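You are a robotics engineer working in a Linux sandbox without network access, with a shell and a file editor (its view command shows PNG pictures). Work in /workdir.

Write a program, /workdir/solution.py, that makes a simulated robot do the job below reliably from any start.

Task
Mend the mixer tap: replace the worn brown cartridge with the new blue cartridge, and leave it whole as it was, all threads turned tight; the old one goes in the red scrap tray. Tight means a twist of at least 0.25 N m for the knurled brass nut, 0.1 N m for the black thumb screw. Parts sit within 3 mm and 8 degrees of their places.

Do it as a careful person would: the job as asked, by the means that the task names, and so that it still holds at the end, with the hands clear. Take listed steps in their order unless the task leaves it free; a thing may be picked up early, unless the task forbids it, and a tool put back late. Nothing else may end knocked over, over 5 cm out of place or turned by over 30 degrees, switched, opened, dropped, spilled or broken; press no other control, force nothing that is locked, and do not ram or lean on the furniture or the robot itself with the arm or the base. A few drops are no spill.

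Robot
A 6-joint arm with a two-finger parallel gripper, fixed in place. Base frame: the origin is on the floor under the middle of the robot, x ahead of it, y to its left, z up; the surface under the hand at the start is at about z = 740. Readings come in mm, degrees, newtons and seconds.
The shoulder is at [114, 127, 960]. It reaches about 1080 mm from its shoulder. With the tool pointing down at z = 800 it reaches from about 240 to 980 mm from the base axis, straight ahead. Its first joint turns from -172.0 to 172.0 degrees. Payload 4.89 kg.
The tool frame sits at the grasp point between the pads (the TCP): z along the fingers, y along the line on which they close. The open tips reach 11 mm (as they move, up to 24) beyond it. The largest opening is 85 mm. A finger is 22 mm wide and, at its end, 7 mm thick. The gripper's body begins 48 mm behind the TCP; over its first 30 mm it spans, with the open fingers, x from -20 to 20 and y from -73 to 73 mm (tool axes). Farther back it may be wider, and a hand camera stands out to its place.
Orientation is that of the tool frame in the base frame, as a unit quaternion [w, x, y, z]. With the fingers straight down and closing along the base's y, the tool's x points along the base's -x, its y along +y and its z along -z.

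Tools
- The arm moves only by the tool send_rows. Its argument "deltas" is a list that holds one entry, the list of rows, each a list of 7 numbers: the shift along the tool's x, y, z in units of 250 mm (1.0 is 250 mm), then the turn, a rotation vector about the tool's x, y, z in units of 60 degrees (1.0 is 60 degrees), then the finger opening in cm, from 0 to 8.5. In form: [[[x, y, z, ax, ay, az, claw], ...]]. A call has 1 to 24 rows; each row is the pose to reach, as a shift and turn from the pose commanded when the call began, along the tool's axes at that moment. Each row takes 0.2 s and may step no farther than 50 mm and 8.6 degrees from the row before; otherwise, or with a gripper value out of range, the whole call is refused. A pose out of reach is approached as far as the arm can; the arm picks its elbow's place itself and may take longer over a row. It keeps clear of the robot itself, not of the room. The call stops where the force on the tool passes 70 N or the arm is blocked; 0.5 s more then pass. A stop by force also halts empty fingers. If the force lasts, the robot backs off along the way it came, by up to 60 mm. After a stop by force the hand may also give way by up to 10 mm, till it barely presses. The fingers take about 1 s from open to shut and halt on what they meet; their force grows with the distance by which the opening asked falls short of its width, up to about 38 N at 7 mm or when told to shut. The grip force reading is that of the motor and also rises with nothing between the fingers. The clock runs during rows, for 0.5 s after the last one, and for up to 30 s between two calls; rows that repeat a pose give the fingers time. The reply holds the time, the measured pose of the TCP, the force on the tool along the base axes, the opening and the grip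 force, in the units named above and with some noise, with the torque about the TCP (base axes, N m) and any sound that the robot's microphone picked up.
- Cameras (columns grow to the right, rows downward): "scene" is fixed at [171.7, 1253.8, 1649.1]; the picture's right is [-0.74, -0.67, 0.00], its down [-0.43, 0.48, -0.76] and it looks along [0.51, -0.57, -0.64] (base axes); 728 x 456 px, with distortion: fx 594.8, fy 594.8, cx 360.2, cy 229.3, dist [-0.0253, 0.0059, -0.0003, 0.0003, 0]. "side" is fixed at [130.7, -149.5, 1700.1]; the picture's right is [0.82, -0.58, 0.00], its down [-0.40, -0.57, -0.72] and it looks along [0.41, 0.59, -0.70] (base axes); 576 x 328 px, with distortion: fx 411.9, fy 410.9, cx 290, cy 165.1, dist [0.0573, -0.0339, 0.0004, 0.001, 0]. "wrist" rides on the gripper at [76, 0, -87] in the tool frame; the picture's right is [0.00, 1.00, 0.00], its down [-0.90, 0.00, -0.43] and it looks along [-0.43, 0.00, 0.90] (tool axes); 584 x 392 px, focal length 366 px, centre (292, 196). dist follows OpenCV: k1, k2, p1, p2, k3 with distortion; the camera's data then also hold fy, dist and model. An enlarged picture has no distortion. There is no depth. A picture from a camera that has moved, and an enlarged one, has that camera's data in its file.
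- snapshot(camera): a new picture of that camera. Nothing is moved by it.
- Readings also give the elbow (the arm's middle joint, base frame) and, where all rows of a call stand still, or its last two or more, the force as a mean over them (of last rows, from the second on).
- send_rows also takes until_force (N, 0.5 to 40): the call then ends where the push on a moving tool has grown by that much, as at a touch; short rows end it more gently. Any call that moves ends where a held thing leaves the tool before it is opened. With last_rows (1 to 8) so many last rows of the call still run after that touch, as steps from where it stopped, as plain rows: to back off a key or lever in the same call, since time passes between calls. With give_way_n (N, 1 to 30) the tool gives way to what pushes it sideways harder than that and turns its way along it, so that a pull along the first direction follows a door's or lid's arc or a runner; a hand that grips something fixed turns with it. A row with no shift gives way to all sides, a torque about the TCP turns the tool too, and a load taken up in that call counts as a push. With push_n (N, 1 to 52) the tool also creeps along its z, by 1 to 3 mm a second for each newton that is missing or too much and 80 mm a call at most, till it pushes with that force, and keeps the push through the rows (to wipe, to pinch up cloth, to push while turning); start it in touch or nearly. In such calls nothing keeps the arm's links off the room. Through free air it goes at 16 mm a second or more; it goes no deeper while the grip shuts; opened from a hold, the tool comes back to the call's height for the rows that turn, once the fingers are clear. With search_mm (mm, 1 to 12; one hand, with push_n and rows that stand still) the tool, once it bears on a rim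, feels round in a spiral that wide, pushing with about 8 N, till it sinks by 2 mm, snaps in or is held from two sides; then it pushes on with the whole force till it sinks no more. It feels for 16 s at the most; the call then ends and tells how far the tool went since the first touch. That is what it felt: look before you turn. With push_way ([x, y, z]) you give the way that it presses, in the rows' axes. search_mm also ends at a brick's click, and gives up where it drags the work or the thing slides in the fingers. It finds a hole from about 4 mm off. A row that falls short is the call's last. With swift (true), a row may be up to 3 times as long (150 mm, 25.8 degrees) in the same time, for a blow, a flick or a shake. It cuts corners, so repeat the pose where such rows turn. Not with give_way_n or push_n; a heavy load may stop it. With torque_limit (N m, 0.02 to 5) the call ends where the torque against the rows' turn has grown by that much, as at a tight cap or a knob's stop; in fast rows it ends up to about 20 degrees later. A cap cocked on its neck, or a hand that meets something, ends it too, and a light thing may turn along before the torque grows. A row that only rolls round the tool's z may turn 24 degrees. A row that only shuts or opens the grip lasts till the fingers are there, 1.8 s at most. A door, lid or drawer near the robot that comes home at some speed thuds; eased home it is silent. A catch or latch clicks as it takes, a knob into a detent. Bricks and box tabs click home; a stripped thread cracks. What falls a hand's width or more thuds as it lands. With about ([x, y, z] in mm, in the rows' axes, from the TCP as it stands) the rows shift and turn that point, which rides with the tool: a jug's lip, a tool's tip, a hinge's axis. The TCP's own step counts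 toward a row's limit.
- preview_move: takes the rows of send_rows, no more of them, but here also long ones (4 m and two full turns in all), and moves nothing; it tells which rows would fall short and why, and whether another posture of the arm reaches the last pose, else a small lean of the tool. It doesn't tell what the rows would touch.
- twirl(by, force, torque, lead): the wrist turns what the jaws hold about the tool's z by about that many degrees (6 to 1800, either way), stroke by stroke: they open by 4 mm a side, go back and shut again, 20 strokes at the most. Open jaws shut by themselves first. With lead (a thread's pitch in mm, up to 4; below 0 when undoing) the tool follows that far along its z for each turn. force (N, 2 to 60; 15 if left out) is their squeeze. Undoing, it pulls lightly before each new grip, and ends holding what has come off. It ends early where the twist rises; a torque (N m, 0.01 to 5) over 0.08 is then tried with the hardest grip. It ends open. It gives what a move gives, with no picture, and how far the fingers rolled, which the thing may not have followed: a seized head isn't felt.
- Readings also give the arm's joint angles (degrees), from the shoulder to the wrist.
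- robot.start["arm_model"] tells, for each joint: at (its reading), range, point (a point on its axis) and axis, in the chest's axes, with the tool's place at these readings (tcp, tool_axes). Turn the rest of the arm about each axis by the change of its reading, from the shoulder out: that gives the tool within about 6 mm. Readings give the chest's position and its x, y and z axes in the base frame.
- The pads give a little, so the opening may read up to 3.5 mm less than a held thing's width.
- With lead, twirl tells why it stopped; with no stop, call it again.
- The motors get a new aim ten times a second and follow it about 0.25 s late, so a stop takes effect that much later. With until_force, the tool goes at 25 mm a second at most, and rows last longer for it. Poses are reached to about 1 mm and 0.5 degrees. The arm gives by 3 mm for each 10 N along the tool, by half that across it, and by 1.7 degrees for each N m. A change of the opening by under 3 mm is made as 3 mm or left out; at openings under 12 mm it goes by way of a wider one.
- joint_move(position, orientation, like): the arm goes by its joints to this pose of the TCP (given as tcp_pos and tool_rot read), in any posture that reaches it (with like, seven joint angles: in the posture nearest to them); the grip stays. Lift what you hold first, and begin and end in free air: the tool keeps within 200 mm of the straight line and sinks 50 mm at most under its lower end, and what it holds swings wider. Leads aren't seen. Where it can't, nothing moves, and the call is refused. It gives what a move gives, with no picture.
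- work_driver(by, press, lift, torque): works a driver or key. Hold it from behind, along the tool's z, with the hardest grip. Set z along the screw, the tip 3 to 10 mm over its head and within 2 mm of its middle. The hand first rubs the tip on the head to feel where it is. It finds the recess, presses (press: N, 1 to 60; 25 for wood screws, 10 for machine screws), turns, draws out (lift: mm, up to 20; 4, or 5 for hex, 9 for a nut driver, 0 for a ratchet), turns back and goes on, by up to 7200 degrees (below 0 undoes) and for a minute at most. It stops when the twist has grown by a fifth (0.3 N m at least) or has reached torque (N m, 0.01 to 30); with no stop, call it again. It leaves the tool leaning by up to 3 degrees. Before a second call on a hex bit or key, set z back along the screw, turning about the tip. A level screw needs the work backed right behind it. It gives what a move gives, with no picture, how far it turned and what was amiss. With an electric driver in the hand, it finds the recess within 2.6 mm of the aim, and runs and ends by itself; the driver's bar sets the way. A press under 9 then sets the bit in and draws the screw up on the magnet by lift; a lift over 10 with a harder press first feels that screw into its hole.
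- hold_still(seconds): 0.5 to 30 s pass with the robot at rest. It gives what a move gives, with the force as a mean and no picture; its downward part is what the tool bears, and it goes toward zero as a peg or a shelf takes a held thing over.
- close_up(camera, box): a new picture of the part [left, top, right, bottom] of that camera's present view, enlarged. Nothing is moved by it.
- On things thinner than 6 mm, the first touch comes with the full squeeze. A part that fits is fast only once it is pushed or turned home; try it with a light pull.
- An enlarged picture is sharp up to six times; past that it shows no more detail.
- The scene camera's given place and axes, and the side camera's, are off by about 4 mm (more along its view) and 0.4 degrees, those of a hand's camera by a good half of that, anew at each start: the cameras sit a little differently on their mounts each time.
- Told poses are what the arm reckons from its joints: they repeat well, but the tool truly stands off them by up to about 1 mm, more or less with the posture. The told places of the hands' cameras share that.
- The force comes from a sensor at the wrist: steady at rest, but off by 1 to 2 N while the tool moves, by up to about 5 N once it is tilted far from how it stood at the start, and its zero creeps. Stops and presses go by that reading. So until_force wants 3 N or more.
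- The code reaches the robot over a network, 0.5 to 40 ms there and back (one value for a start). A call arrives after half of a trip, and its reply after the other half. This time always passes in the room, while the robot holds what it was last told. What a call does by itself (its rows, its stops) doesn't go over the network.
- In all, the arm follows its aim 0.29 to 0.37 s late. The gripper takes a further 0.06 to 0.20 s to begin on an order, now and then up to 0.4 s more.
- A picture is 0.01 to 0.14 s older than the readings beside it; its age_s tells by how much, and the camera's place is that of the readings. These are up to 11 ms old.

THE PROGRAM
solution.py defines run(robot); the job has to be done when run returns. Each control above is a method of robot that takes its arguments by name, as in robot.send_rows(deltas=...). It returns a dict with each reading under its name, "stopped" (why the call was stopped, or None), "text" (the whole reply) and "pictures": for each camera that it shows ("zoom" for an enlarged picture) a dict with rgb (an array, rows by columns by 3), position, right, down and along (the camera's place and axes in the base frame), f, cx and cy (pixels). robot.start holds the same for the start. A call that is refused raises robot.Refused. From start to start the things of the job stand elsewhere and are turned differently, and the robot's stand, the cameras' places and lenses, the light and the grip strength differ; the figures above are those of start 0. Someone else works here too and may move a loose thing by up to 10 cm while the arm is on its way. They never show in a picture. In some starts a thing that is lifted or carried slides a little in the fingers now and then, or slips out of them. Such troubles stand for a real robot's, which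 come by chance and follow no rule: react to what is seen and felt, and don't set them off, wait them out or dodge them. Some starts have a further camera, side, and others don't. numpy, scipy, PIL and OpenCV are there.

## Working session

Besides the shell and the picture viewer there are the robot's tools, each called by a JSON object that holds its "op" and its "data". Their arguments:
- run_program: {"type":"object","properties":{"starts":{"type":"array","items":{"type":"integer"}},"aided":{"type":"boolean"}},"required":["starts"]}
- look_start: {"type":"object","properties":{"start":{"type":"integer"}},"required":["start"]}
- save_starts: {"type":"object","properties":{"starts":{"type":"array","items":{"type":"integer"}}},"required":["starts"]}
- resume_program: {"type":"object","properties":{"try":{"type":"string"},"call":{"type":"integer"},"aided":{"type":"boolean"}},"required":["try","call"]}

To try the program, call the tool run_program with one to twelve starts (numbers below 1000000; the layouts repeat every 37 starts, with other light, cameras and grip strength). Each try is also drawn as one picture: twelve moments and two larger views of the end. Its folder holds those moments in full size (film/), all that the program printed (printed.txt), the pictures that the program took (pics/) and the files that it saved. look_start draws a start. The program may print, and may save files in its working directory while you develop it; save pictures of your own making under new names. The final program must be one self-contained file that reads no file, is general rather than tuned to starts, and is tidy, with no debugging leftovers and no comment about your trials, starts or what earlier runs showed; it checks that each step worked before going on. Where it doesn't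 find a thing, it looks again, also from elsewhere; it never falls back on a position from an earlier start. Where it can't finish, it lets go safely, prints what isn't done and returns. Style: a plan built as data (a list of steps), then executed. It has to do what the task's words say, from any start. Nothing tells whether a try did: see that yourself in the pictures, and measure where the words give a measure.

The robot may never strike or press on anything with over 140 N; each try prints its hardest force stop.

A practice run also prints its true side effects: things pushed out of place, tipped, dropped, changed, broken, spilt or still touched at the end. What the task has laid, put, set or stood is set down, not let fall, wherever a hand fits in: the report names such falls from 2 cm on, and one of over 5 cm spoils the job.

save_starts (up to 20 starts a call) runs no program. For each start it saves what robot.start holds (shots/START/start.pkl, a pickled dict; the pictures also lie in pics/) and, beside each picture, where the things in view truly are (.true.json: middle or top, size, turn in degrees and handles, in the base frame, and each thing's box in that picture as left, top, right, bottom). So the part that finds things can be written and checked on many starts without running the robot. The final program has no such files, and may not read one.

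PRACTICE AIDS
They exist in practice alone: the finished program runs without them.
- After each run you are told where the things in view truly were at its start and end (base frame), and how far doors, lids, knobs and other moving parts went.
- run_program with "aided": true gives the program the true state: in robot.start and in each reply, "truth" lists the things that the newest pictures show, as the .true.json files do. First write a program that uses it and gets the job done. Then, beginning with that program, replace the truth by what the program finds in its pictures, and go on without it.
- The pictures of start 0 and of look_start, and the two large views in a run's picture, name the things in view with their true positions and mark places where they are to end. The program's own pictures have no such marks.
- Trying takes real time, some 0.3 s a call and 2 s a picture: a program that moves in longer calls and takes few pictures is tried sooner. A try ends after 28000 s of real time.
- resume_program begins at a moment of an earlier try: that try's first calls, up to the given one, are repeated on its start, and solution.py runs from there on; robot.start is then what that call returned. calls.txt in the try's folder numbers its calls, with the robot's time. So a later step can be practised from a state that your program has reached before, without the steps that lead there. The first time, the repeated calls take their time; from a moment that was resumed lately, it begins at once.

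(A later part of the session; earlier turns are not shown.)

```bash
cd /workdir && ls && wc -l src/*.py && cat mk.sh && cat src/p4.py
```

```text
cal.pkl
cal0.pkl
cmp.py
dev.py
devlog.py
e.py
e2.py
e3.py
e4.py
e5.py
e6.py
ed1.py
ed2.py
ed3.py
ed4.py
ed5.py
ed6.py
ed7.py
ed8.py
inject.py
inject2.py
lg.sh
lib0.py
m.py
mk.sh
mont.py
off.py
pics
rp.py
runs
shots
sol_019.py
solution.py
src
src_v1
src_v2
src_v3
src_v4
src_v5
src_v6
src_v7
src_v8
start0
sub.py
t1.py
t10.py
t11.py
t12.py
t13.py
t14.py
t15.py
t16.py
t17.py
t18.py
t2.py
t3.py
t4.py
t5.py
t6.py
t7.py
t8.py
t9.py
tab.py
tl.sh
tr.sh
undef.py
v
  282 src/p1.py
  296 src/p2.py
  182 src/p3.py
  431 src/p4.py
  589 src/p5.py
 1780 total
#!/bin/bash
cd /workdir; cat src/p[1-9].py > solution.py
[ "$1" = final ] || cat devlog.py $1 >> solution.py
python3 -c "import ast;ast.parse(open('solution.py').read())"


# ----------------------------------------------------------- what is where

HAND = "hand"
LIKELY = 0.5    # the share of a thing's edges that must be found where it is expected,
CERTAIN = 0.66  # and where it is only looked for


class Bench:
    """Keeps track of where the things are, by looking with the hand's camera."""

    def __init__(self, robot):
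        self.robot = robot
        self.arm = Arm(robot)
        self.parts = make_parts()
        self.tap, self.tray = self.parts["tap"], self.parts["tray"]
        self.lens = View(robot.start["pictures"]["wrist"])
        self.mount = inverse(self.arm.pose) @ self.lens.told
        self.error = np.eye(4)  # how the camera truly sits against its told place
        self.board = None
        self.green = None

    # -- the record

    def place_of(self, part):
        if part.holder is None:
            return part.pose
        return (self.arm.pose if part.holder is HAND else self.place_of(part.holder)) @ part.pose

    def seat_of(self, part):
        return self.place_of(part.base) @ shift(z=part.seat)

    @staticmethod
    def note(part, holder, pose, fallen=False):
        part.holder, part.pose, part.fallen = holder, pose, fallen

    def attach(self, part, holder, place):
        """Notes that the part is now carried by holder, at this place in the base frame."""
        part.holder, part.pose = holder, np.eye(4)
        part.pose = inverse(self.place_of(part)) @ place

    def forget(self, part):
        if part.pose is not None:
            part.last = xy_of(self.place_of(part))
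        self.note(part, None, None)

    def root(self, part):
        """The loose or held thing that carries the part, or else the part itself."""
        return self.root(part.holder) if isinstance(part.holder, Part) else part

    def riders(self, holder):
        return [part for part in self.parts.values() if part.holder is holder and part.pose is not None]

    def held(self):
        return next(iter(self.riders(HAND)), None)

    def loose(self):
        return self.riders(None)

    @staticmethod
    def is_fitted(part):
        return part.holder is part.base and not part.fallen

    @staticmethod
    def body_of(part):
        return part.plain if part.fallen else part.shape

    @staticmethod
    def turns_of(part):
        return ANY_TURN if part.fallen else part.turns

    def shape_of(self, part, without=None):
        """The part with all that it carries, in its own frame."""
        carried = [rider for rider in self.riders(part) if rider is not without]
        return sum((self.shape_of(rider, without).at(rider.pose) for rider in carried), self.body_of(part))

    def surroundings(self, part=None):
        """All that stands on the bench but this part."""
        return sum((self.shape_of(each, part).at(each.pose) for each in self.loose() if each is not part), Shape())

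    def obstacles(self, part, sunk):
        """The same as solids, with the board itself up to this far below its top."""
        x, y = BOARD_HALF + 3
        return self.surroundings(part).bulk() + block(-x, x, y, -30, -sunk).at(self.board)

    def in_the_way(self, part, tool):
        """What may hide the part from the camera, with the tool at this pose."""
        hand, held = fingers(self.arm.gap), self.held()
        if held not in (None, part):
            hand += self.shape_of(held).at(held.pose)
        return (hand.at(tool) + self.surroundings(part)).bulk()

    def floor_at(self, xy, part=None):
        """The height on which a part rests at this place."""
        for thing in self.loose():
            if thing.deck and part not in (self.tap, self.tray):
                if thing.deck.holds(apply(inverse(thing.pose), [*xy, thing.pose[2, 3] + 1])):
                    return thing.pose[2, 3] + thing.deck.bounds[0, 1, 2]
        on_board = np.all(np.abs(apply(inverse(self.board), [*xy, 0])[:2]) < BOARD_HALF)
        return BOARD_Z if on_board else TABLE_Z

    # -- taking pictures

    def travel_z(self):
        """The height at which the hand passes over everything; more if a tail may hang down from it."""
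        held = self.held()
        return TRAVEL_Z + 65 * (held is not None and held.fallen and not held.is_round)

    def aloft(self, pose):
        return self.arm.eased(at_height(pose, max(pose[2, 3], self.travel_z())))

    def travel(self, target):
        """Goes over everything to the place above target, at travelling height."""
        arm = self.arm
        if arm.aim[2, 3] < self.travel_z() - 2:
            arm.line(self.aloft(arm.aim), step=25)
        arm.go(self.aloft(target), rest=1)

    def wide_view(self):
        view = View(self.robot.snapshot(camera="wrist")["pictures"]["wrist"], self.in_the_way(None, self.arm.pose))
        view.camera = view.told @ self.error
        return view

    def focus(self, part):
        """The edges by which the part is measured, in the base frame."""
        edges = self.shape_of(part).edges
        return Shape(edges[norm(edges[:, 0, :2]) < (80 if part is self.tray else 30)]).at(self.place_of(part))

    def close_view(self, part, margin=40, target=None):
        """An enlarged picture of the part, or of a target's edges."""
        pixels = self.lens.project((target or self.focus(part)).edges[:, 0], self.arm.pose @ self.mount @ self.error)
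        size = self.lens.size
        half = size / 2 * np.clip(np.max((np.ptp(pixels, axis=0) + margin) / size), 0.2, 1.0)
        middle = np.clip((pixels.min(0) + pixels.max(0)) / 2, half, size - half)
        reply = self.robot.close_up(camera="wrist", box=[int(side) for side in (*(middle - half), *(middle + half))])
        view = View(reply["pictures"]["zoom"], self.in_the_way(part, self.arm.pose))
        view.camera = view.told @ self.error
        return view

    def viewpoints(self, part, wrist, target=None):
        """Poses of the tool from which most of the part, or of a target's edges, is in sight."""
        target = target or self.focus(part) + self.shape_of(part).at(self.place_of(part)).bulk()
        middle = pointing_down(target.edges[:, 0].mean(0), TRAVEL_Z, 0)
        offsets = ((45, 0), (30, 55), (30, -55), (80, 0)) if self.held() else ((0, 0), (-50, 0), (-100, 0))
        for swing in (0, 60, -60, 120, -120, 180):
            for x, y in offsets:
                tool = self.arm.with_wrist(middle, np.clip(wrap(wrist + swing), -160, 160)) @ shift(-x, -y)
                tool = self.aloft(tool)
                camera = tool @ self.mount
                seen = target.seen_from(camera[:3, 3], self.in_the_way(part, tool))
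                count = self.lens.shows(self.lens.project(seen[:, 0], camera), 10).sum()
                if self.arm.can_reach(tool) and count >= 0.75 * len(target.seen_from(camera[:3, 3], Shape())):
                    yield tool
                    break

    def overlook(self, x=0.0, y=0.0, swing=0.0):
        """Takes a picture of the board from high up, aimed at this point of it."""
        middle, heading = apply(self.board, [x, y, 0])[:2], heading_of(self.board) + 180
        for back in range(110, 900, 10):
            pose = pointing_down(middle + back * towards(heading), 1100, heading + swing)
            if self.arm.can_reach(pose):
                self.travel(pose)
                break
        return self.wide_view()

    # -- reading them

    def matches(self, view, points, paint):
        """Where a grid of points shows this paint."""
        colours = cv2.GaussianBlur(view.colours(points), (0, 0), 0.7)
        light = colours.mean(-1)
        return ((norm(tint(colours) - self.green - paint.tint) < paint.tolerance)
                & (light > 7) & (light < paint.brightest * view.rgb.mean()))

    def shows_ground(self, view, points):
        """Where a grid of points shows the bare board or table."""
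        return self.matches(view, points, GREEN) | self.matches(view, points, TAN)

    @staticmethod
    def in_sight(shape, pose, views, least):
        """Whether the pictures show at least this share of the shape's near side."""
        shown = sum(view.shows(view.outline(shape, pose)[1], 6).sum() for view in views)
        return shown > least * sum(len(shape.at(pose).seen_from(view.camera[:3, 3], Shape())) for view in views)

    def has_paint(self, part, pose, view):
        points, pixels, _ = view.outline(self.body_of(part) + self.shape_of(part).bulk(), pose)
        inside = apply(pose, points[view.shows(pixels)] * 0.85)
        return len(inside) > 0 and self.matches(view, inside[None], part.paint).mean() > 0.15

    def settle(self, part, pose, view, radius):
        """Fits a part that rests near this pose; gives the better pose and how well it fits."""
        shape, cell = self.shape_of(part), max(0.6, 1.5 / view.scale(pose[:3, 3]))
        turns = (0, -4, 4, -8, 8) if len(self.turns_of(part)) > 1 else (0,)
        pose, = scan(shape, turnings(pose, turns), [view], grid((0, 0), radius, cell), cell)
        if part.keyed and not part.fallen and cell < 0.7:
            pose, = scan(shape, turnings(pose, range(0, 360, 5)), [view], grid((0, 0), 0.9, 0.3), 0.3)
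        level, freedom = shift(*pose[:3, 3]), (3, 3, 0, 0, 0, 5 * (len(turns) > 1))
        better, _, share = fit(shape.at(inverse(level) @ pose), level, [view], freedom, windows=(2 * cell, cell, 0.5))
        pose = better @ inverse(level) @ pose
        return pose, share * self.has_paint(part, pose, view)

    def spot(self, part, rest, view, centre, half):
        """Searches a picture for a part that rests like this, within half of centre; gives the fits, the best first."""
        view.others = self.in_the_way(part, self.arm.pose)
        points = grid(centre, half, 3.0, BOARD_Z + min(27, apply(rest, [0, 0, part.height / 2])[2]))
        painted = self.matches(view, points, part.paint)
        if part.paint is BLACK:
            light, ground = view.colours(points).mean(-1).astype(np.uint8), self.shows_ground(view, points)
            painted |= ~ground & (light > 7) & (light < 0.7 * cv2.medianBlur(light, 17))
            painted[painted] = ~view.others.hides(points[painted], view.camera[:3, 3])
            likely = specks(painted) & (cv2.blur(ground.astype(np.float32), (17, 17)) > 0.3)
        else:
            likely = cv2.blur(painted.astype(np.float32), (11, 11)) > 0.15
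        for other in self.loose():
            if other not in (part, self.tray):
                likely &= norm(points[..., :2] - xy_of(other.pose)) > (30 if other is self.tap else 26)
        if not likely.any():
            return [(None, 0.0)]
        middle = points[likely].mean(0)
        heading = heading_of(self.board) + 180 if part.pose is None else heading_of(part.pose)
        poses = [standing(middle, BOARD_Z, heading + angle) @ rest for angle in self.turns_of(part)]
        guesses = scan(self.shape_of(part), poses, [view], points[likely] - middle, 3.0, count=4)
        guesses = [at_height(guess, self.floor_at(xy_of(guess), part) + rest[2, 3]) for guess in guesses]
        return sorted((self.settle(part, guess, view, 9) for guess in guesses), key=lambda found: -found[1])

    def identify(self, part, view, centre, half):
        """Searches a picture for an upright part and notes its place; tells whether it is there."""
        pose, share = self.spot(part, part.rests[0], view, centre, half)[0]
        self.note(part, None, pose if share > LIKELY else None)
        return share > LIKELY

    def guesses(self, part, shape, views, middle):
        """Rough poses of a fallen part's centre about this point, resting or at a slant."""
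        for rest in part.rests:
            rest = rest @ shift(z=part.height / 2)
            level = at_height(rest, self.floor_at(middle[:2]) + rest[2, 3])
            level[:2, 3] = middle[:2]
            offsets = grid((0, 0), 24 if part.is_round else 50, 2.0)
            for headings in np.reshape(ANY_TURN, (3, -1)):
                yield from scan(shape, turnings(level, headings), views, offsets, 2.0)
        cube = np.stack([grid((0, 0), 21, 3.0, z) for z in range(-15, 16, 3)])
        for slants in part.slants:
            poses = [shift(*middle) @ turn(z=heading) @ slant for slant in slants for heading in
                     np.linspace(0, 360, 1 + int(24 * abs(slant[0, 2])) if part.is_round else 36, endpoint=False)]
            rough, = scan(shape, poses, views, cube, 3.0)
            near = [rough @ turn(*angles) for angles in grid((0, 0), 7, 7.0).reshape(-1, 3)]
            yield from scan(shape, near, views, cube / 2, 1.5, count=2)

    def is_resting(self, part, pose):
        """Whether a part at this pose lies as it would on the level surface below it."""
        floor = self.floor_at(apply(pose, [0, 0, part.height / 2])[:2])
        return any(abs(floor + rest[2, 3] - pose[2, 3]) < 3 and abs(tilt_of(rest) - tilt_of(pose)) < 7
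                   and (part.is_round or norm(rest[2, :3] - pose[2, :3]) < 0.12) for rest in part.rests)

    def triangulate(self, part, views, middle):
        """The pose of a fallen part about this point, if the pictures bear one out; else None."""
        centre, others = shift(z=part.height / 2), self.surroundings(part)
        shape, best, found = part.plain.at(inverse(centre)), 0.0, None
        freedom = (4, 4, 4, 10, 10, 0 if part.is_round else 10)
        for guess in self.guesses(part, shape, views, middle):
            pose, _, share = fit(shape, guess, views, freedom, windows=(3, 2, 1.5, 1, 0.7))
            pose, points = pose @ inverse(centre), apply(pose, shape.edges[:, 0])
            margin = share - (LIKELY + 0.06 if self.is_resting(part, pose) else CERTAIN)
            has_room = points[:, 2].min() > TABLE_Z - 3 and others.holds(points, -2).mean() < 0.05
            if (margin > best and has_room and self.in_sight(part.plain, pose, views, 0.4)
                    and any(self.has_paint(part, pose, view) for view in views)):
                best, found = margin, pose
        return found

    def review(self):
        """Follows the loose things near the hand, in case one was moved; gives the picture."""
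        view = self.wide_view()
        for part in self.loose():
            view.others = self.in_the_way(part, self.arm.pose)
            is_near = norm(xy_of(part.pose) - xy_of(self.arm.pose)) < 170
            if is_near and not part.fallen and self.in_sight(self.shape_of(part), part.pose, [view], 0.75):
                pose, share = self.settle(part, part.pose, view, 9)
                if share <= LIKELY:
                    pose, share = self.spot(part, part.rests[0], view, xy_of(part.pose), 130)[0]
                if share > LIKELY and norm(xy_of(pose) - xy_of(part.pose)) > 4:
                    part.pose = pose
        return view

    def measure(self, part):
        """Measures a loose part from where the hand is; tells whether it is about where it was."""
        pose, share = self.settle(part, part.pose, self.close_view(part), 6)
        if share > LIKELY:
            part.pose = pose
        return share > LIKELY

    def inspect(self, part):
        """Measures how a part sits in the fingers; tells whether it was made out."""
        view, place = self.close_view(part), self.place_of(part)
        pivot = self.arm.pose @ shift(z=finger_reach(self.arm.gap) - 7)
        shape = (self.body_of(part) + self.shape_of(part).bulk()).at(inverse(pivot) @ place)
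        freedom, fits = (4, 1, 4, 1.5, 6, 4 * (len(self.turns_of(part)) > 1)), []
        for lean in (0, 0, -6, 6, -12, 12, -20, 20):
            slides = [grid((0, 0), (9, 0.5), 0.5, z) for z in range(-9, 10, 3)] if fits else grid((0, 0), 1.5, 0.5)
            offsets = apply(pivot, slides) - pivot[:3, 3]
            guess, = scan(shape, [pivot @ turn(y=lean)], [view], offsets, 0.5)
            pose, _, share = fit(shape, guess, [view], freedom, windows=(2, 1.5, 1, 0.7, 0.5))
            fits.append((share - 0.03 * max(0.0, norm(pose[:3, 3] - pivot[:3, 3]) - 2), share, pose))
            if fits[-1][0] > 0.8:
                break
        _, share, pose = max(fits, key=lambda each: each[0])
        if share > LIKELY:
            self.attach(part, HAND, pose @ inverse(pivot) @ place)
        return share > LIKELY

    # -- going to look

    def gauge(self, part, wrist):
        """Looks for a part on its base, and measures how it sits there; tells whether it was made out."""
        self.note(part, part.base, shift(z=part.seat))
        self.travel(next(self.viewpoints(self.root(part), wrist), self.arm.aim))
        self.review()
        self.measure(self.root(part))
        view, shape = self.close_view(part, 70), part.shape + self.shape_of(part).bulk()
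        seat, turns = self.seat_of(part), range(-30, 31, 6) if len(part.turns) > 1 else (0,)
        heights = np.outer(np.arange(-2, part.entry + 2, 0.5), seat[:3, 2])
        guess, = scan(shape, turnings(seat, turns), [view], heights, 0.7)
        pose, _, share = fit(shape, guess, [view], (0.7, 0.7, 3, 2, 3, 4 * (len(turns) > 1)),
                             windows=(2, 1.5, 1, 0.7, 0.5))
        if share > CERTAIN:
            self.attach(part, part.base, pose)
        return share > CERTAIN

    def survey(self, part, middle, holder=None):
        """Looks from three sides for a part that fell about here; notes how it rests and tells whether it's there."""
        self.note(part, None, None, fallen=True)
        self.arm.grip(OPEN)
        target = ring(20, 20).at(shift(*middle))
        tools, views = list(islice(self.viewpoints(None, 0, target), 3)), []
        if len(tools) < 2:
            return False
        for tool in tools:
            self.travel(tool)
            views.append(self.close_view(part, 70, target.at(shift(z=-20))) if part.is_tiny else self.wide_view())
        pose = self.triangulate(part, views, middle)
        if pose is None:
            return False
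        if tilt_of(pose) < 45 and self.is_resting(part, pose):
            self.note(part, None, standing(xy_of(pose), self.floor_at(xy_of(pose)), heading_of(pose)) @ part.rests[0])
        else:
            self.attach(part, holder, rolled_towards(pose, [0, 0, 1]) if part.is_round else pose)
        return True

    def seek_on_base(self, part):
        """Looks for a part on its base, where it may also have lodged askew."""
        base = part.base
        if base is None or base.pose is None or base.fallen or self.root(base).holder is HAND:
            return False
        middle = apply(self.seat_of(part), [0, 0, part.height / 2 + 12])
        return self.gauge(part, 0) or self.gauge(part, 120) or self.survey(part, middle, base)

    def leads(self, part, view):
        """Poses at which a picture of the bench may show the part, the likeliest first."""
        found, leads = [], []
        for rest in part.rests:
            self.note(part, None, None, fallen=tilt_of(rest) > 45)
            found += self.spot(part, rest, view, xy_of(self.board), (330, 480))
        for pose, share in sorted(found, key=lambda each: -each[1]):
            if share > LIKELY / 2 and all(norm(xy_of(pose) - xy_of(lead)) > 30 for lead in leads):
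                leads.append(pose)
        return leads

    def seek_on_bench(self, part, *place):
        """Looks over the bench for a part, from above this point of the board, and then from close by."""
        self.note(part, None, None)
        leads = self.leads(part, self.overlook(*place))
        if part.holds:
            return any(self.survey(part, apply(lead, [0, 0, part.height / 2])) for lead in leads[:2])
        for lead in leads[:1]:
            self.note(part, None, lead)
            self.travel(next(self.viewpoints(part, 0), self.arm.aim))
            return self.identify(part, self.close_view(part, 110), xy_of(lead), 36)
        return False

    def seek(self, part):
        """Finds a part that has gone astray, on its base or on the bench, however it has come to rest."""
        self.forget(part)
        last = xy_of(self.board) if part.last is None else part.last
        x, y, _ = apply(inverse(self.board), [*last, 0])
        places = (x, y, 0), (x, y + 80, 70), (x, y - 80, -70), (-100, 200, 0), (-100, -200, 0)
        looks = [partial(self.seek_on_bench, part, *place) for place in places]
        near_base = part.base and part.base.pose is not None and norm(last - xy_of(self.seat_of(part))) < 60
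        looks.insert(0 if near_base else 1, partial(self.seek_on_base, part))
        if not any(look() for look in looks):
            self.note(part, None, None)
            raise Missing(f"the {part.name} is nowhere to be seen")

    def locate(self, part, wrist=0.0):
        """Measures where a part is, from close by; follows it if it was moved."""
        for _ in range(4):
            if part.pose is None:
                self.seek(part)
            thing = self.root(part)
            if thing.pose is None:
                self.seek(thing)
            before = xy_of(thing.pose)
            for tool in islice(self.viewpoints(thing, wrist), 2):
                self.travel(tool)
                self.review()
                if norm(xy_of(thing.pose) - before) > 25:
                    break
                if self.measure(thing):
                    return
            else:
                self.seek(thing)
        raise Trouble(f"the {part.name} can't be made out")

    def calibrate(self):
        """Finds how the camera sits on the hand, from pictures of the tap taken all round."""
        tap, views, places = self.tap, [], []
        shape = self.shape_of(tap)
        for wrist in (-120, 0, 120):
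            self.travel(next(self.viewpoints(tap, wrist), self.arm.aim))
            views += [self.wide_view(), self.close_view(tap)]
            views[-2].others = views[-1].others
            places += scan(shape, [tap.pose], views[-1:], grid((0, 0), 18, 0.8), 0.8)
        places = np.array(places)[:, :3, 3]
        middle = places.mean(0)
        drift = np.mean([(middle - place) @ view.camera[:3, :3] for place, view in zip(places, views[1::2])], 0)
        for view in views:
            view.camera = view.camera @ shift(*drift)
        pose, error, share = fit(shape, standing(middle, BOARD_Z, heading_of(tap.pose)), views, (3, 3, 0, 0, 0, 3),
                                 (4, 4, 6, 0.5, 0.5, 0.5), windows=(3, 2, 1.5, 1, 0.7, 0.5, 0.5))
        if share < LIKELY + 0.1:
            raise Trouble("the pictures of the tap don't agree")
        tap.pose, self.error = pose, self.error @ shift(*drift) @ error
```

```bash
cd /workdir && cat src/p5.py
```

```text
# ----------------------------------------------------------------- the job

STROKE = 330.0
SLANT = 52.0     # the tool leans no farther from straight down
APPROACH = 45.0  # how far the open jaws come along their axis, for a makeshift hold
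DRAW = 48.0      # how far a part is dragged at a time


class Job(Bench):
    """The steps of the repair. Each can be run again after a trouble, and goes on from what it finds."""

    def __init__(self, robot):
        super().__init__(robot)
        self.room = None    # points on the bench,
        self.bare = None    # and which of them were seen to be bare
        self.span = 0.0     # the width of what was last clasped
        self.proper = True  # whether the held part can be fitted as it is held
        self.swing = 0      # how far it has to turn between the pads to come upright
        self.tried = []     # poses of the tool in which taking a part has failed

    # -- where the hand can go

    def can_work_at(self, tool):
        reaches = self.arm.can_reach
        return (tilt_of(tool) > 180 - SLANT and reaches(tool) and reaches(shift(z=18) @ tool)
                and reaches(self.aloft(tool)))

    def is_clear(self, part, tool, opening, margin):
        """Whether the hand and the wrist keep off the bench and all but this part, at this pose."""
        others, hand = self.obstacles(part, margin - 1), apply(tool, hand_points(opening))
        wrist = np.vstack([self.arm.wrist_joints(tool), apply(tool, [0, 0, -150])])
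        x, y, z = apply(inverse(self.board), wrist).T
        off_board = (x > BOARD_HALF[0] + 60) | (abs(y) > BOARD_HALF[1])
        return (hand[:, 2].min() > TABLE_Z + 1 and not others.holds(hand, margin).any()
                and np.all(z > np.where(off_board, 140, 70)) and not others.holds(wrist, 65).any())

    def can_take(self, part, tool, width, play, margin):
        """Whether the jaws, open by play more than width, get to this pose and shut there."""
        above = tool @ shift(z=-APPROACH)
        way = [tool, tool @ shift(z=-APPROACH / 2)] + [shift(z=z) @ above for z in (0, 25, 50, 75)]
        return (self.is_clear(part, tool, width, margin)
                and all(self.is_clear(part, pose, width + play, margin) for pose in way))

    def choose_hold(self, part, place, ranks):
        """The handiest hold of these ranks on the part at this place, and the jaws' play round it; or None."""
        options = []
        for hold in part.holds:
            tool = place @ hold.pose
            if hold.rank in ranks and self.can_work_at(tool):
                cost = hold.cost + abs(self.arm.posture(tool)[1]) / 60 + 40 * abs(tool[2, 1]) - 20 * tool[2, 2] ** 2
                cost += 50 * (hold.rank <= LEANING and not part.pitch
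                              and not self.can_work_at(self.seat_of(part) @ hold.pose))
                failures = sum(angle_between(tool, old) < 35 and norm(xy_of(old) - xy_of(tool)) < 25
                               for old in self.tried)
                if failures < 2 or not part.fallen:
                    options += [(cost + 150 * failures + extra, hold, *room)
                                for extra, *room in ((0, 14, 5), (25, 12, 2), (90, 7, 1))]
        for _, hold, play, margin in sorted(options, key=lambda option: option[0]):
            if (self.is_fitted(part) and hold.rank <= LEANING
                    or self.can_take(part, place @ hold.pose, hold.width, play, margin)):
                return hold, play
        return None

    # -- taking

    def surround(self, part, tool, opening, approach):
        """Brings the open jaws round the part, along their axis."""
        arm = self.arm
        arm.opening = opening
        above = tool @ shift(z=-approach)
        self.travel(above)
        arm.line(arm.eased(above), step=30)
        if part.holder is None:
            before = part.pose
            if not self.measure(part) or angle_between(part.pose, before) > 20:
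                raise Trouble(f"the {part.name} is no longer as it was seen")
            if part.fallen and norm(xy_of(part.pose) - xy_of(before)) < 3:
                part.pose = before
            above, tool = (part.pose @ inverse(before) @ pose for pose in (above, tool))
        arm.trim(arm.eased(above), within=1.0)
        if arm.line(tool, step=4.0, until_force=4.0):
            arm.trim(tool)
        elif part.fallen and norm(arm.pose[:3, 3] - tool[:3, 3]) < 3:
            arm.rise(1.0)
        else:
            arm.line(arm.eased(above), step=10)
            raise Trouble(f"the fingers met something at the {part.name}")
        arm.tare()

    @staticmethod
    def approach(part, hold):
        """How far the fingertips go along a part to get to this hold."""
        tips = apply(hold.pose, [0, 0, finger_reach(hold.width)])
        return APPROACH if hold.rank > LEANING else part.height - tips[2] + 6

    def has_grip(self):
        return abs(self.arm.gap - self.span) < 4

    def check_grip(self, part):
        if not self.has_grip():
            raise Trouble(f"the {part.name} isn't between the fingers")

    def check_hold(self, part):
        self.check_grip(part)
        if not self.inspect(part):
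            self.proper = False

    def clasp(self, part, hold):
        self.span, self.proper, self.swing = hold.width, hold.rank <= LEANING, hold.swing
        self.arm.grip(0)
        self.check_grip(part)

    def lift(self, part):
        """Draws the clasped part off the tap, or off the bench."""
        arm, start, before = self.arm, self.arm.aim, (part.holder, part.pose, part.fallen)
        way = [shift(z=part.entry + 4 if part.holder else 8) @ start]
        place = self.place_of(part)
        if not self.proper:
            way += [way[0] @ shift(z=-APPROACH), self.aloft(way[0] @ shift(z=-APPROACH))]
            place, part.fallen = rolled_towards(place, -start[:3, 2]) if part.is_round else place, True
        self.attach(part, HAND, place)
        for pose in way:
            if not arm.line(arm.eased(pose), step=4.0, until_force=max(7, part.snap)) and self.has_grip():
                arm.line(start, step=4.0, until_force=7)
                self.note(part, *before)
                raise Trouble(f"the {part.name} doesn't come free")
            self.check_grip(part)
        self.tried = []
        for rider in self.riders(part):
            rider.pose = shift(z=rider.seat)
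        arm.line(self.aloft(arm.aim), step=25, rest=1)
        self.check_hold(part)

    def drag(self, part):
        """Draws a part along under the shut fingertips: out into the open, or over onto its foot."""
        arm, place = self.arm, self.place_of(part)
        points, middle = apply(place, part.plain.edges[:, 0]), apply(place, [0, 0, part.height / 2])
        near = points[norm(points[:, :2] - middle[:2]) < 25]
        top = near[near[:, 2] > near[:, 2].max() - 2].mean(0)
        outward = middle - apply(self.board, [-BOARD_HALF[0] / 2, 0, 0])
        checks = [(self.obstacles(part, margin + 2), share, margin)
                  for share, margin in ((0.25, 0), (0.5, 0), (1.0, 0), (1.0, 20))]

        def drawback(way):
            crowding = sum(others.holds(points + share * way, margin).mean() for others, share, margin in checks)
            return crowding + way @ (place[:3, 2] + outward / 300) / DRAW / 10

        for way in sorted((apply(turn(z=heading), [DRAW, 0, 0]) for heading in range(0, 360, 15)), key=drawback):
            for tool in turnings(rolled_towards(pointing_down(top, top[2], 0), way), ANY_SIDE[::3]):
                tool = arm.eased(tool) @ shift(z=-finger_reach(0))
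                if all(self.can_work_at(pose) and self.can_take(part, pose, 0, 0, 2)
                       for pose in (tool, shift(*way) @ tool)):
                    self.travel(tool)
                    arm.grip(0)
                    arm.line(shift(z=18) @ tool, step=30)
                    arm.feel_down(tool[2, 3] - 5)
                    arm.draw_along(way, 6)
                    arm.line(self.aloft(arm.aim), step=15, rest=1)
                    self.forget(part)
                    return self.survey(part, middle + way / 2)
        raise Trouble(f"the hand can't get at the {part.name}")

    def take(self, part):
        """Picks the part up, or else shifts it so that it can be picked up."""
        self.locate(part)
        place = self.place_of(part)
        choice = self.choose_hold(part, place, range(STANDS_IT if part.fallen else STRAIGHT, MOVES_IT + 1))
        if choice is None and part.holder is None:
            return self.drag(part)
        if choice is None:
            raise Trouble(f"the hand can't get at the {part.name} on the tap")
        hold, play = choice
        self.tried.append(place @ hold.pose)
        self.surround(part, place @ hold.pose, hold.width + play, self.approach(part, hold))
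        self.clasp(part, hold)
        self.lift(part)

    def fetch(self, part, goal_of):
        """Gets the part into the hand, in a hold that reaches its goal; stands it up first if it fell over."""
        for _ in range(12):
            held = self.held()
            if held is None:
                self.take(part)
            elif held is part and goal_of(part) is not None:
                return
            else:
                self.lay_aside(held)
        raise Trouble(f"the hand gets no good hold on the {part.name}")

    # -- setting down

    def tool_for(self, part, goal):
        """The tool's pose when it leaves the held part at goal."""
        if self.swing:
            goal = shift(z=5) @ goal @ about(HUB, turn(y=self.swing))
        return goal @ inverse(part.pose)

    def release(self, part, holder, pose):
        """Opens the jaws and rises, leaving the part at this pose on holder."""
        self.note(part, holder, pose, fallen=tilt_of(pose) > 45)
        self.arm.grip(self.span + 12)
        self.arm.line(self.aloft(self.arm.aim), step=15, rest=1)

    def set_down(self, part, goal):
        """Sets the held part down at goal, feeling for the surface."""
        arm = self.arm
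        self.travel(self.tool_for(part, goal))
        arm.line(arm.eased(shift(z=25) @ self.tool_for(part, goal)), step=30, rest=1)
        self.check_hold(part)
        tool = self.tool_for(part, goal)
        touched = not arm.line(shift(z=6) @ tool, step=4.0, until_force=4.0) or arm.feel_down(tool[2, 3] - 8)
        self.check_grip(part)
        if not touched or arm.pose[2, 3] > tool[2, 3] + 5:
            raise Trouble(f"the {part.name} doesn't meet the surface where it should")
        self.release(part, None, goal)

    def swing_down(self, part, goal):
        """Stands the held lever on the end of its tail and swings it down to goal, turning between the pads."""
        arm, tool = self.arm, self.tool_for(part, goal)
        arc = [shift(*(apply(goal @ about(TAIL_END, turn(y=angle)), HUB) - apply(tool @ part.pose, HUB))) @ tool
               for angle in np.linspace(self.swing, 3, 8)]
        self.travel(arc[0])
        arm.line(shift(z=25) @ arc[0], step=30)
        if not arm.feel_down(arc[0][2, 3] - 8, step=3.0):
            raise Trouble(f"the {part.name} doesn't meet the surface where it should")
        for pose in arc[1:]:
            arm.line(pose, step=4.0, until_force=20)
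        self.check_grip(part)
        self.release(part, None, goal)

    def poses_at(self, part, point, rest):
        """Poses in which the held part can be brought to rest like this on a point, the handiest first."""
        goals = [standing(point, point[2], heading) @ rest for heading in ANY_SIDE]
        goals.sort(key=lambda goal: abs(self.arm.posture(self.tool_for(part, goal))[1]))
        return (goal for goal in goals if self.can_work_at(self.tool_for(part, goal)))

    def bare_places(self):
        """Points of the bench to put things on, the best first; and a map of the bare space round every point."""
        points, bare = self.room, self.bare.copy()
        for edge in self.surroundings().edges[:, 0]:
            bare &= norm(points[..., :2] - edge[:2]) > 4
        space = 5.0 * cv2.distanceTransform(np.pad(bare, 1).astype(np.uint8), cv2.DIST_L2, 5)[1:-1, 1:-1]
        to_tap = norm(points[..., :2] - xy_of(self.tap.pose))
        to_others = np.min([norm(points[..., :2] - xy_of(other.pose)) for other in self.loose()], 0)
        cost = to_tap / 8 + 3 * np.maximum(0, 55 - space) + np.maximum(0, 100 - to_others)
        cost += 6 * (BOARD_Z - points[..., 2])
        usable = ((space > 30) & (to_tap > 115))[::3, ::3]
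        return points[::3, ::3][usable][np.argsort(cost[::3, ::3][usable])], space

    def parking_place(self, part):
        """A bare, roomy place for the held part, from which it can well be taken again; or None."""
        points, space = self.bare_places()
        for rest in part.rests:
            ranks = ([STRAIGHT], [STANDS_IT], [TURNS_IT])[round(tilt_of(rest) / 90)]
            for point in points:
                for goal in self.poses_at(part, point, rest):
                    local = (apply(goal, part.shape.edges[:, 0]) - self.room[0, 0]) @ self.board[:3, :2]
                    if (map_coordinates(space, local.T / 5.0, order=1).min() > 8
                            and self.is_clear(part, self.tool_for(part, goal), self.span + 12, 12)
                            and self.choose_hold(part, goal, ranks) is not None):
                        return goal, point
        return None, None

    def lay_aside(self, part):
        """Sets the held part down on a bare place, after a look at that place."""
        for _ in range(4):
            goal, point = self.parking_place(part)
            if goal is None:
                break
            patch = (ring(self.span / 2 + 14, 0) + ring(8, 0)).at(shift(*point))
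            self.travel(next(self.viewpoints(None, 0, patch), self.tool_for(part, goal)))
            view = self.review()
            seen = patch.seen_from(view.camera[:3, 3], self.in_the_way(None, self.arm.pose))[None, :, 0]
            is_bare = seen.size and self.shows_ground(view, seen).mean() > 0.85
            before, self.bare = self.bare, self.bare & (norm(self.room - point) > 20)
            if is_bare and self.is_clear(part, self.tool_for(part, goal), self.span + 12, 8):
                (self.swing_down if self.swing else self.set_down)(part, goal)
                self.bare = before
                return
        raise Trouble(f"there is no room for the {part.name}")

    # -- threads

    def is_fast(self):
        """Tries the clasped part with a light pull."""
        self.arm.rest()
        height = self.arm.aim[2, 3]
        fast = self.arm.load(-5.0, 3.0)
        self.arm.line(at_height(self.arm.aim, height), step=2.5)
        return fast

    def over_thread(self, part):
        """The tool's pose on a threaded part, as far as that is screwed down."""
        return self.seat_of(part) @ shift(z=part.pose[2, 3] - part.seat) @ part.holds[0].pose

    def straddle(self, part, wrist):
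        """Brings the open jaws round a threaded part, at this angle of the last joint."""
        hold, tool = part.holds[0], self.arm.with_wrist(self.over_thread(part), wrist)
        self.surround(part, tool, hold.width + 14, self.approach(part, hold))

    def stroke(self, part, angle, **options):
        """Turns the clasped part along its thread; tells whether it went all the way."""
        arm, before = self.arm, self.arm.wrist
        went = arm.roll(angle, part.pitch * angle / 360, **options)
        height = part.pose[2, 3] - part.pitch * (arm.wrist - before) / 360
        part.pose = shift(z=np.clip(height, part.seat, part.seat + part.thread))
        return went

    def swing_back(self, part, wrist):
        """Opens the jaws and rolls back to this angle of the last joint, level with the part."""
        arm = self.arm
        arm.grip(self.span + 10)
        arm.roll(wrist - arm.wrist, arm.aim[2, 3] - self.over_thread(part)[2, 3])

    def undo(self, part):
        """Unscrews the part till a light pull lifts it; ends with the jaws on it."""
        self.locate(part)
        self.straddle(part, STROKE / 2)
        self.clasp(part, part.holds[0])
        for _ in range(9):
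            if part.pose[2, 3] > part.seat + part.thread - 0.1 and not self.is_fast():
                return
            if self.arm.wrist < 0:
                self.swing_back(part, STROKE / 2)
                self.clasp(part, part.holds[0])
            self.stroke(part, -STROKE)
        raise Trouble(f"the {part.name} doesn't come off its thread")

    def wind_up(self, part, zero):
        """Turns on by degrees while the twist grows; tells whether it reached the part's torque."""
        twists = [0.0]
        while self.arm.wrist < WRIST_LIMIT - 3:
            self.stroke(part, 3.0)
            twists.append(self.arm.twist - zero)
            if np.mean(twists[-2:]) >= part.torque:
                return True
            if len(twists) > 4 and max(twists[-3:]) < 0.05:
                break
        return False

    def drive(self, part):
        """One stroke down the thread: brisk at first, slow near the seat; tells whether the part is tight."""
        arm = self.arm
        arm.rest()
        zero = arm.twist
        self.clasp(part, part.holds[0])
        arm.rise(-4.0 * GIVE)
        brisk = min(STROKE / 2 - arm.wrist, 360 * (part.pose[2, 3] - part.seat) / part.pitch - 200)
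        free = brisk < 24 or self.stroke(part, brisk, torque_limit=0.12)
        while arm.wrist < STROKE / 2 - 5:
            if not free and self.wind_up(part, zero):
                return True
            free = not free or self.stroke(part, min(120.0, STROKE / 2 - arm.wrist), step=5.0, torque_limit=0.07)
        return False

    def tighten(self, part):
        self.straddle(part, -STROKE / 2)
        for _ in range(9):
            if self.drive(part):
                self.arm.rest()
                return self.release(part, part.base, shift(z=part.seat))
            self.swing_back(part, -STROKE / 2)
        raise Trouble(f"the {part.name} doesn't get tight")

    # -- fitting

    def is_seated(self, part):
        """Looks whether a part is down on its seat."""
        if not self.gauge(part, self.arm.wrist):
            self.seek(part)
        if not self.is_fitted(part):
            raise Trouble(f"the {part.name} isn't on the tap")
        if part.pose[2, 3] < part.seat + 2.2:
            part.pose = shift(z=part.seat)
        return part.pose[2, 3] == part.seat

    def tap_goal(self, part):
        """The held part's place on the tap, or None if this hold doesn't get it there."""
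        if not self.proper and tilt_of(part.rests[0]) < 45:
            return None
        seat = self.seat_of(part)
        for goal in self.poses_at(part, seat[:3, 3], shift()) if part.pitch else [seat]:
            tool = self.tool_for(part, goal)
            has_room = self.proper or self.is_clear(part, shift(z=part.thread + 2) @ tool, self.span, 0)
            if has_room and self.can_work_at(tool):
                return goal
        return None

    def offer(self, part):
        """Brings the part to the tap and feels it in, till it rests on its seat or its thread."""
        arm = self.arm
        self.fetch(part, self.tap_goal)
        self.locate(self.tap, arm.posture(self.tool_for(part, self.seat_of(part)))[1] * (not part.pitch))
        self.fetch(part, self.tap_goal)
        self.travel(self.tool_for(part, self.tap_goal(part)))
        self.check_hold(part)
        goal = self.tap_goal(part)
        if goal is None:
            raise Trouble(f"the {part.name} has shifted in the hand")
        tool, foot = self.tool_for(part, goal), part.pose[:3, 3]
        above, bottom = arm.eased(shift(z=part.entry + 4) @ tool), tool[2, 3] + part.thread
        arm.trim(self.aloft(above), foot, within=1.0)
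        if arm.line(above, step=4.0, until_force=4.0):
            arm.trim(above, foot, within=0.3)
            arm.tare()
            way_down = at_height(arm.aim, bottom - 6)
            way_down[:3, :3] = tool[:3, :3]
            arm.line(way_down, step=1.5, until_force=4.0)
        for push in (10, 16):
            self.check_grip(part)
            if arm.pose[2, 3] > bottom + 2:
                arm.feel_round(push)
        self.check_grip(part)
        if abs(arm.pose[2, 3] - bottom) > 3:
            self.proper = False
            raise Trouble(f"the {part.name} doesn't go on: it stands {arm.pose[2, 3] - bottom:.1f} mm high")

    def tray_goal(self, part):
        """A place in the scrap tray that this hold reaches, or None."""
        middle = xy_of(self.tray.pose)
        for inward in (0, 12, 24):
            xy = middle * (1 - inward / norm(middle))
            for goal in self.poses_at(part, [*xy, self.floor_at(xy)], part.rests[0]):
                if self.is_clear(part, self.tool_for(part, goal), self.span + 12, 3):
                    return goal
        return None

    def is_scrapped(self, part):
        self.locate(self.tray)
        self.locate(part)
        return np.abs(apply(inverse(self.tray.pose) @ self.place_of(part), [0, 0, 18])[:2]).max() < 40

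    # -- the steps

    def find_things(self):
        for _ in range(3):
            fixed = [name for name in self.robot.start["pictures"] if name != "wrist"]
            self.board = find_board([View(self.robot.snapshot(camera=name)["pictures"][name]) for name in fixed])
            if self.board is not None:
                break
            self.arm.go(turn(z=-20) @ self.arm.aim)
        else:
            raise Trouble("the work board is nowhere to be seen")
        view = self.overlook()
        self.green = np.median(tint(view.colours(apply(self.board, grid((0, 0), BOARD_HALF - 20, 8)))), (0, 1))
        for part in (self.tap, self.tray, self.parts["new"]):
            if not self.identify(part, view, xy_of(self.board), (270, 400)):
                self.seek(part)
        self.calibrate()
        view.camera = view.told @ self.error
        self.map_room(view)

    def map_room(self, view):
        """Notes where the board, and the table in front of it, are bare."""
        rim = frame(-BOARD_HALF[0], BOARD_HALF[0], BOARD_HALF[1], 0, spacing=10)
        self.board, _, _ = fit(rim, self.board, [view], (15, 15, 0, 0, 0, 4), windows=(30, 15, 8, 4))
        points = apply(self.board, grid((-55, 0), BOARD_HALF + [55, 0], 5.0))
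        on_board = apply(inverse(self.board), points)[..., 0] > -BOARD_HALF[0]
        points[~on_board, 2] = TABLE_Z
        bare = np.where(on_board, self.matches(view, points, GREEN), self.matches(view, points, TAN))
        bare = cv2.medianBlur(bare.astype(np.uint8), 3) > 0
        bare[1:] &= on_board[1:] == on_board[:-1]
        self.room, self.bare = points, bare

    def loosen(self, part):
        """Unscrews the part and leaves it standing in its hole."""
        self.undo(part)
        self.arm.feel_down(self.arm.aim[2, 3] - 3)
        self.release(part, part.base, shift(z=part.seat + part.thread))

    def remove(self, part):
        if part.pose is None:
            self.seek(part)
        if self.is_fitted(part) and part.pitch:
            self.undo(part)
            self.lift(part)
        elif part.holder is part.base and self.held() is None:
            self.take(part)
        if self.held() is not None:
            self.lay_aside(self.held())

    def scrap(self, part):
        self.fetch(part, self.tray_goal)
        self.locate(self.tray)
        self.fetch(part, self.tray_goal)
        self.set_down(part, self.tray_goal(part))
        if not self.is_scrapped(part):
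            raise Trouble(f"the {part.name} isn't in the scrap tray")

    def confirm_scrapped(self, part):
        if self.held() is not None or not self.is_scrapped(part):
            self.scrap(part)

    def push_on(self, part):
        arm, force = self.arm, part.snap + 6.0
        self.offer(part)
        arm.rest()
        arm.load(force, 3 + 2 * GIVE * force)
        arm.load(0.0, 3 + 2 * GIVE * force)
        if part.snap and not self.is_fast():
            raise Trouble(f"the {part.name} hasn't snapped on")
        self.release(part, part.base, shift(z=part.seat))
        for rider in self.riders(part):
            rider.pose = shift(z=rider.seat + rider.thread)
        if not self.is_seated(part):
            raise Trouble(f"the {part.name} isn't down on its seat")

    def screw_on(self, part):
        if part.pose is None or self.is_fitted(part) and not self.gauge(part, 0):
            self.seek(part)
        if not self.is_fitted(part) or part.pose[2, 3] > part.seat + part.thread + 2.5:
            self.offer(part)
            self.release(part, part.base, shift(z=part.seat + part.thread))
            self.locate(part, self.arm.wrist)
        self.tighten(part)
        if not self.is_seated(part):
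            self.undo(part)
            self.lift(part)
            raise Trouble(f"the {part.name} jammed before it was down")

    def recover(self):
        """After a trouble: frees the jaws, rises, and looks for what has left the hand."""
        arm, held = self.arm, self.held()
        arm.rest()
        is_lost = held is not None and not self.has_grip()
        for part in [*self.riders(held), held] if is_lost else []:
            self.forget(part)
        if self.held() is None and arm.opening == 0:
            arm.grip(max(arm.gap, self.span) + 12)
        if arm.aim[2, 3] < TRAVEL_Z:
            arm.line(self.aloft(arm.aim), step=5.0, until_force=22)
        if is_lost:
            self.seek(held)

    def withdraw(self):
        """Takes the hand clear of the work; what it still holds is first lowered onto a bare place, just as it is."""
        arm, held = self.arm, self.held()
        for point in self.bare_places()[0] if held else []:
            tool = shift(*(point - apply(self.place_of(held), [0, 0, held.height / 2]))) @ arm.pose
            if arm.can_reach(tool) and arm.can_reach(self.aloft(tool)):
                self.travel(tool)
                arm.feel_down(tool[2, 3], step=3.0)
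                self.release(held, None, self.place_of(held))
                break
        if self.board is not None:
            self.overlook()

    def perform(self, text, step, names=(), shaken=False):
        """Runs a step, and again after each trouble while patience lasts; tells whether it was done."""
        patience = 8
        while patience > 0:
            try:
                if shaken:
                    self.recover()
                step(self, *(self.parts[name] for name in names))
                return True
            except (Trouble, self.robot.Refused) as trouble:
                print(f"Could not {text}: {trouble}.")
                patience, shaken = patience - getattr(trouble, "weight", 1), True
        return False


PLAN = [
    ("find the tap, the new cartridge and the tray", Job.find_things, []),
    ("undo the thumb screw", Job.loosen, ["screw"]),
    ("take off the lever, with the screw in it", Job.remove, ["lever"]),
    ("take off the cover", Job.remove, ["cover"]),
    ("take off the nut", Job.remove, ["nut"]),
    ("put the worn cartridge in the scrap tray", Job.scrap, ["old"]),
    ("put in the new cartridge", Job.push_on, ["new"]),
    ("screw the nut on tight", Job.screw_on, ["nut"]),
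    ("press on the cover", Job.push_on, ["cover"]),
    ("put on the lever", Job.push_on, ["lever"]),
    ("turn the thumb screw tight", Job.screw_on, ["screw"]),
    ("see that the worn cartridge is still in the tray", Job.confirm_scrapped, ["old"]),
    ("take the hand clear", Job.withdraw, []),
]


def run(robot):
    job = Job(robot)
    for index, step in enumerate(PLAN):
        if not job.perform(*step):
            job.perform("let go safely", Job.withdraw, shaken=True)
            print("Not done: " + "; ".join(text for text, *_ in PLAN[index:]) + ".")
            return
    print("The tap is mended.")
```

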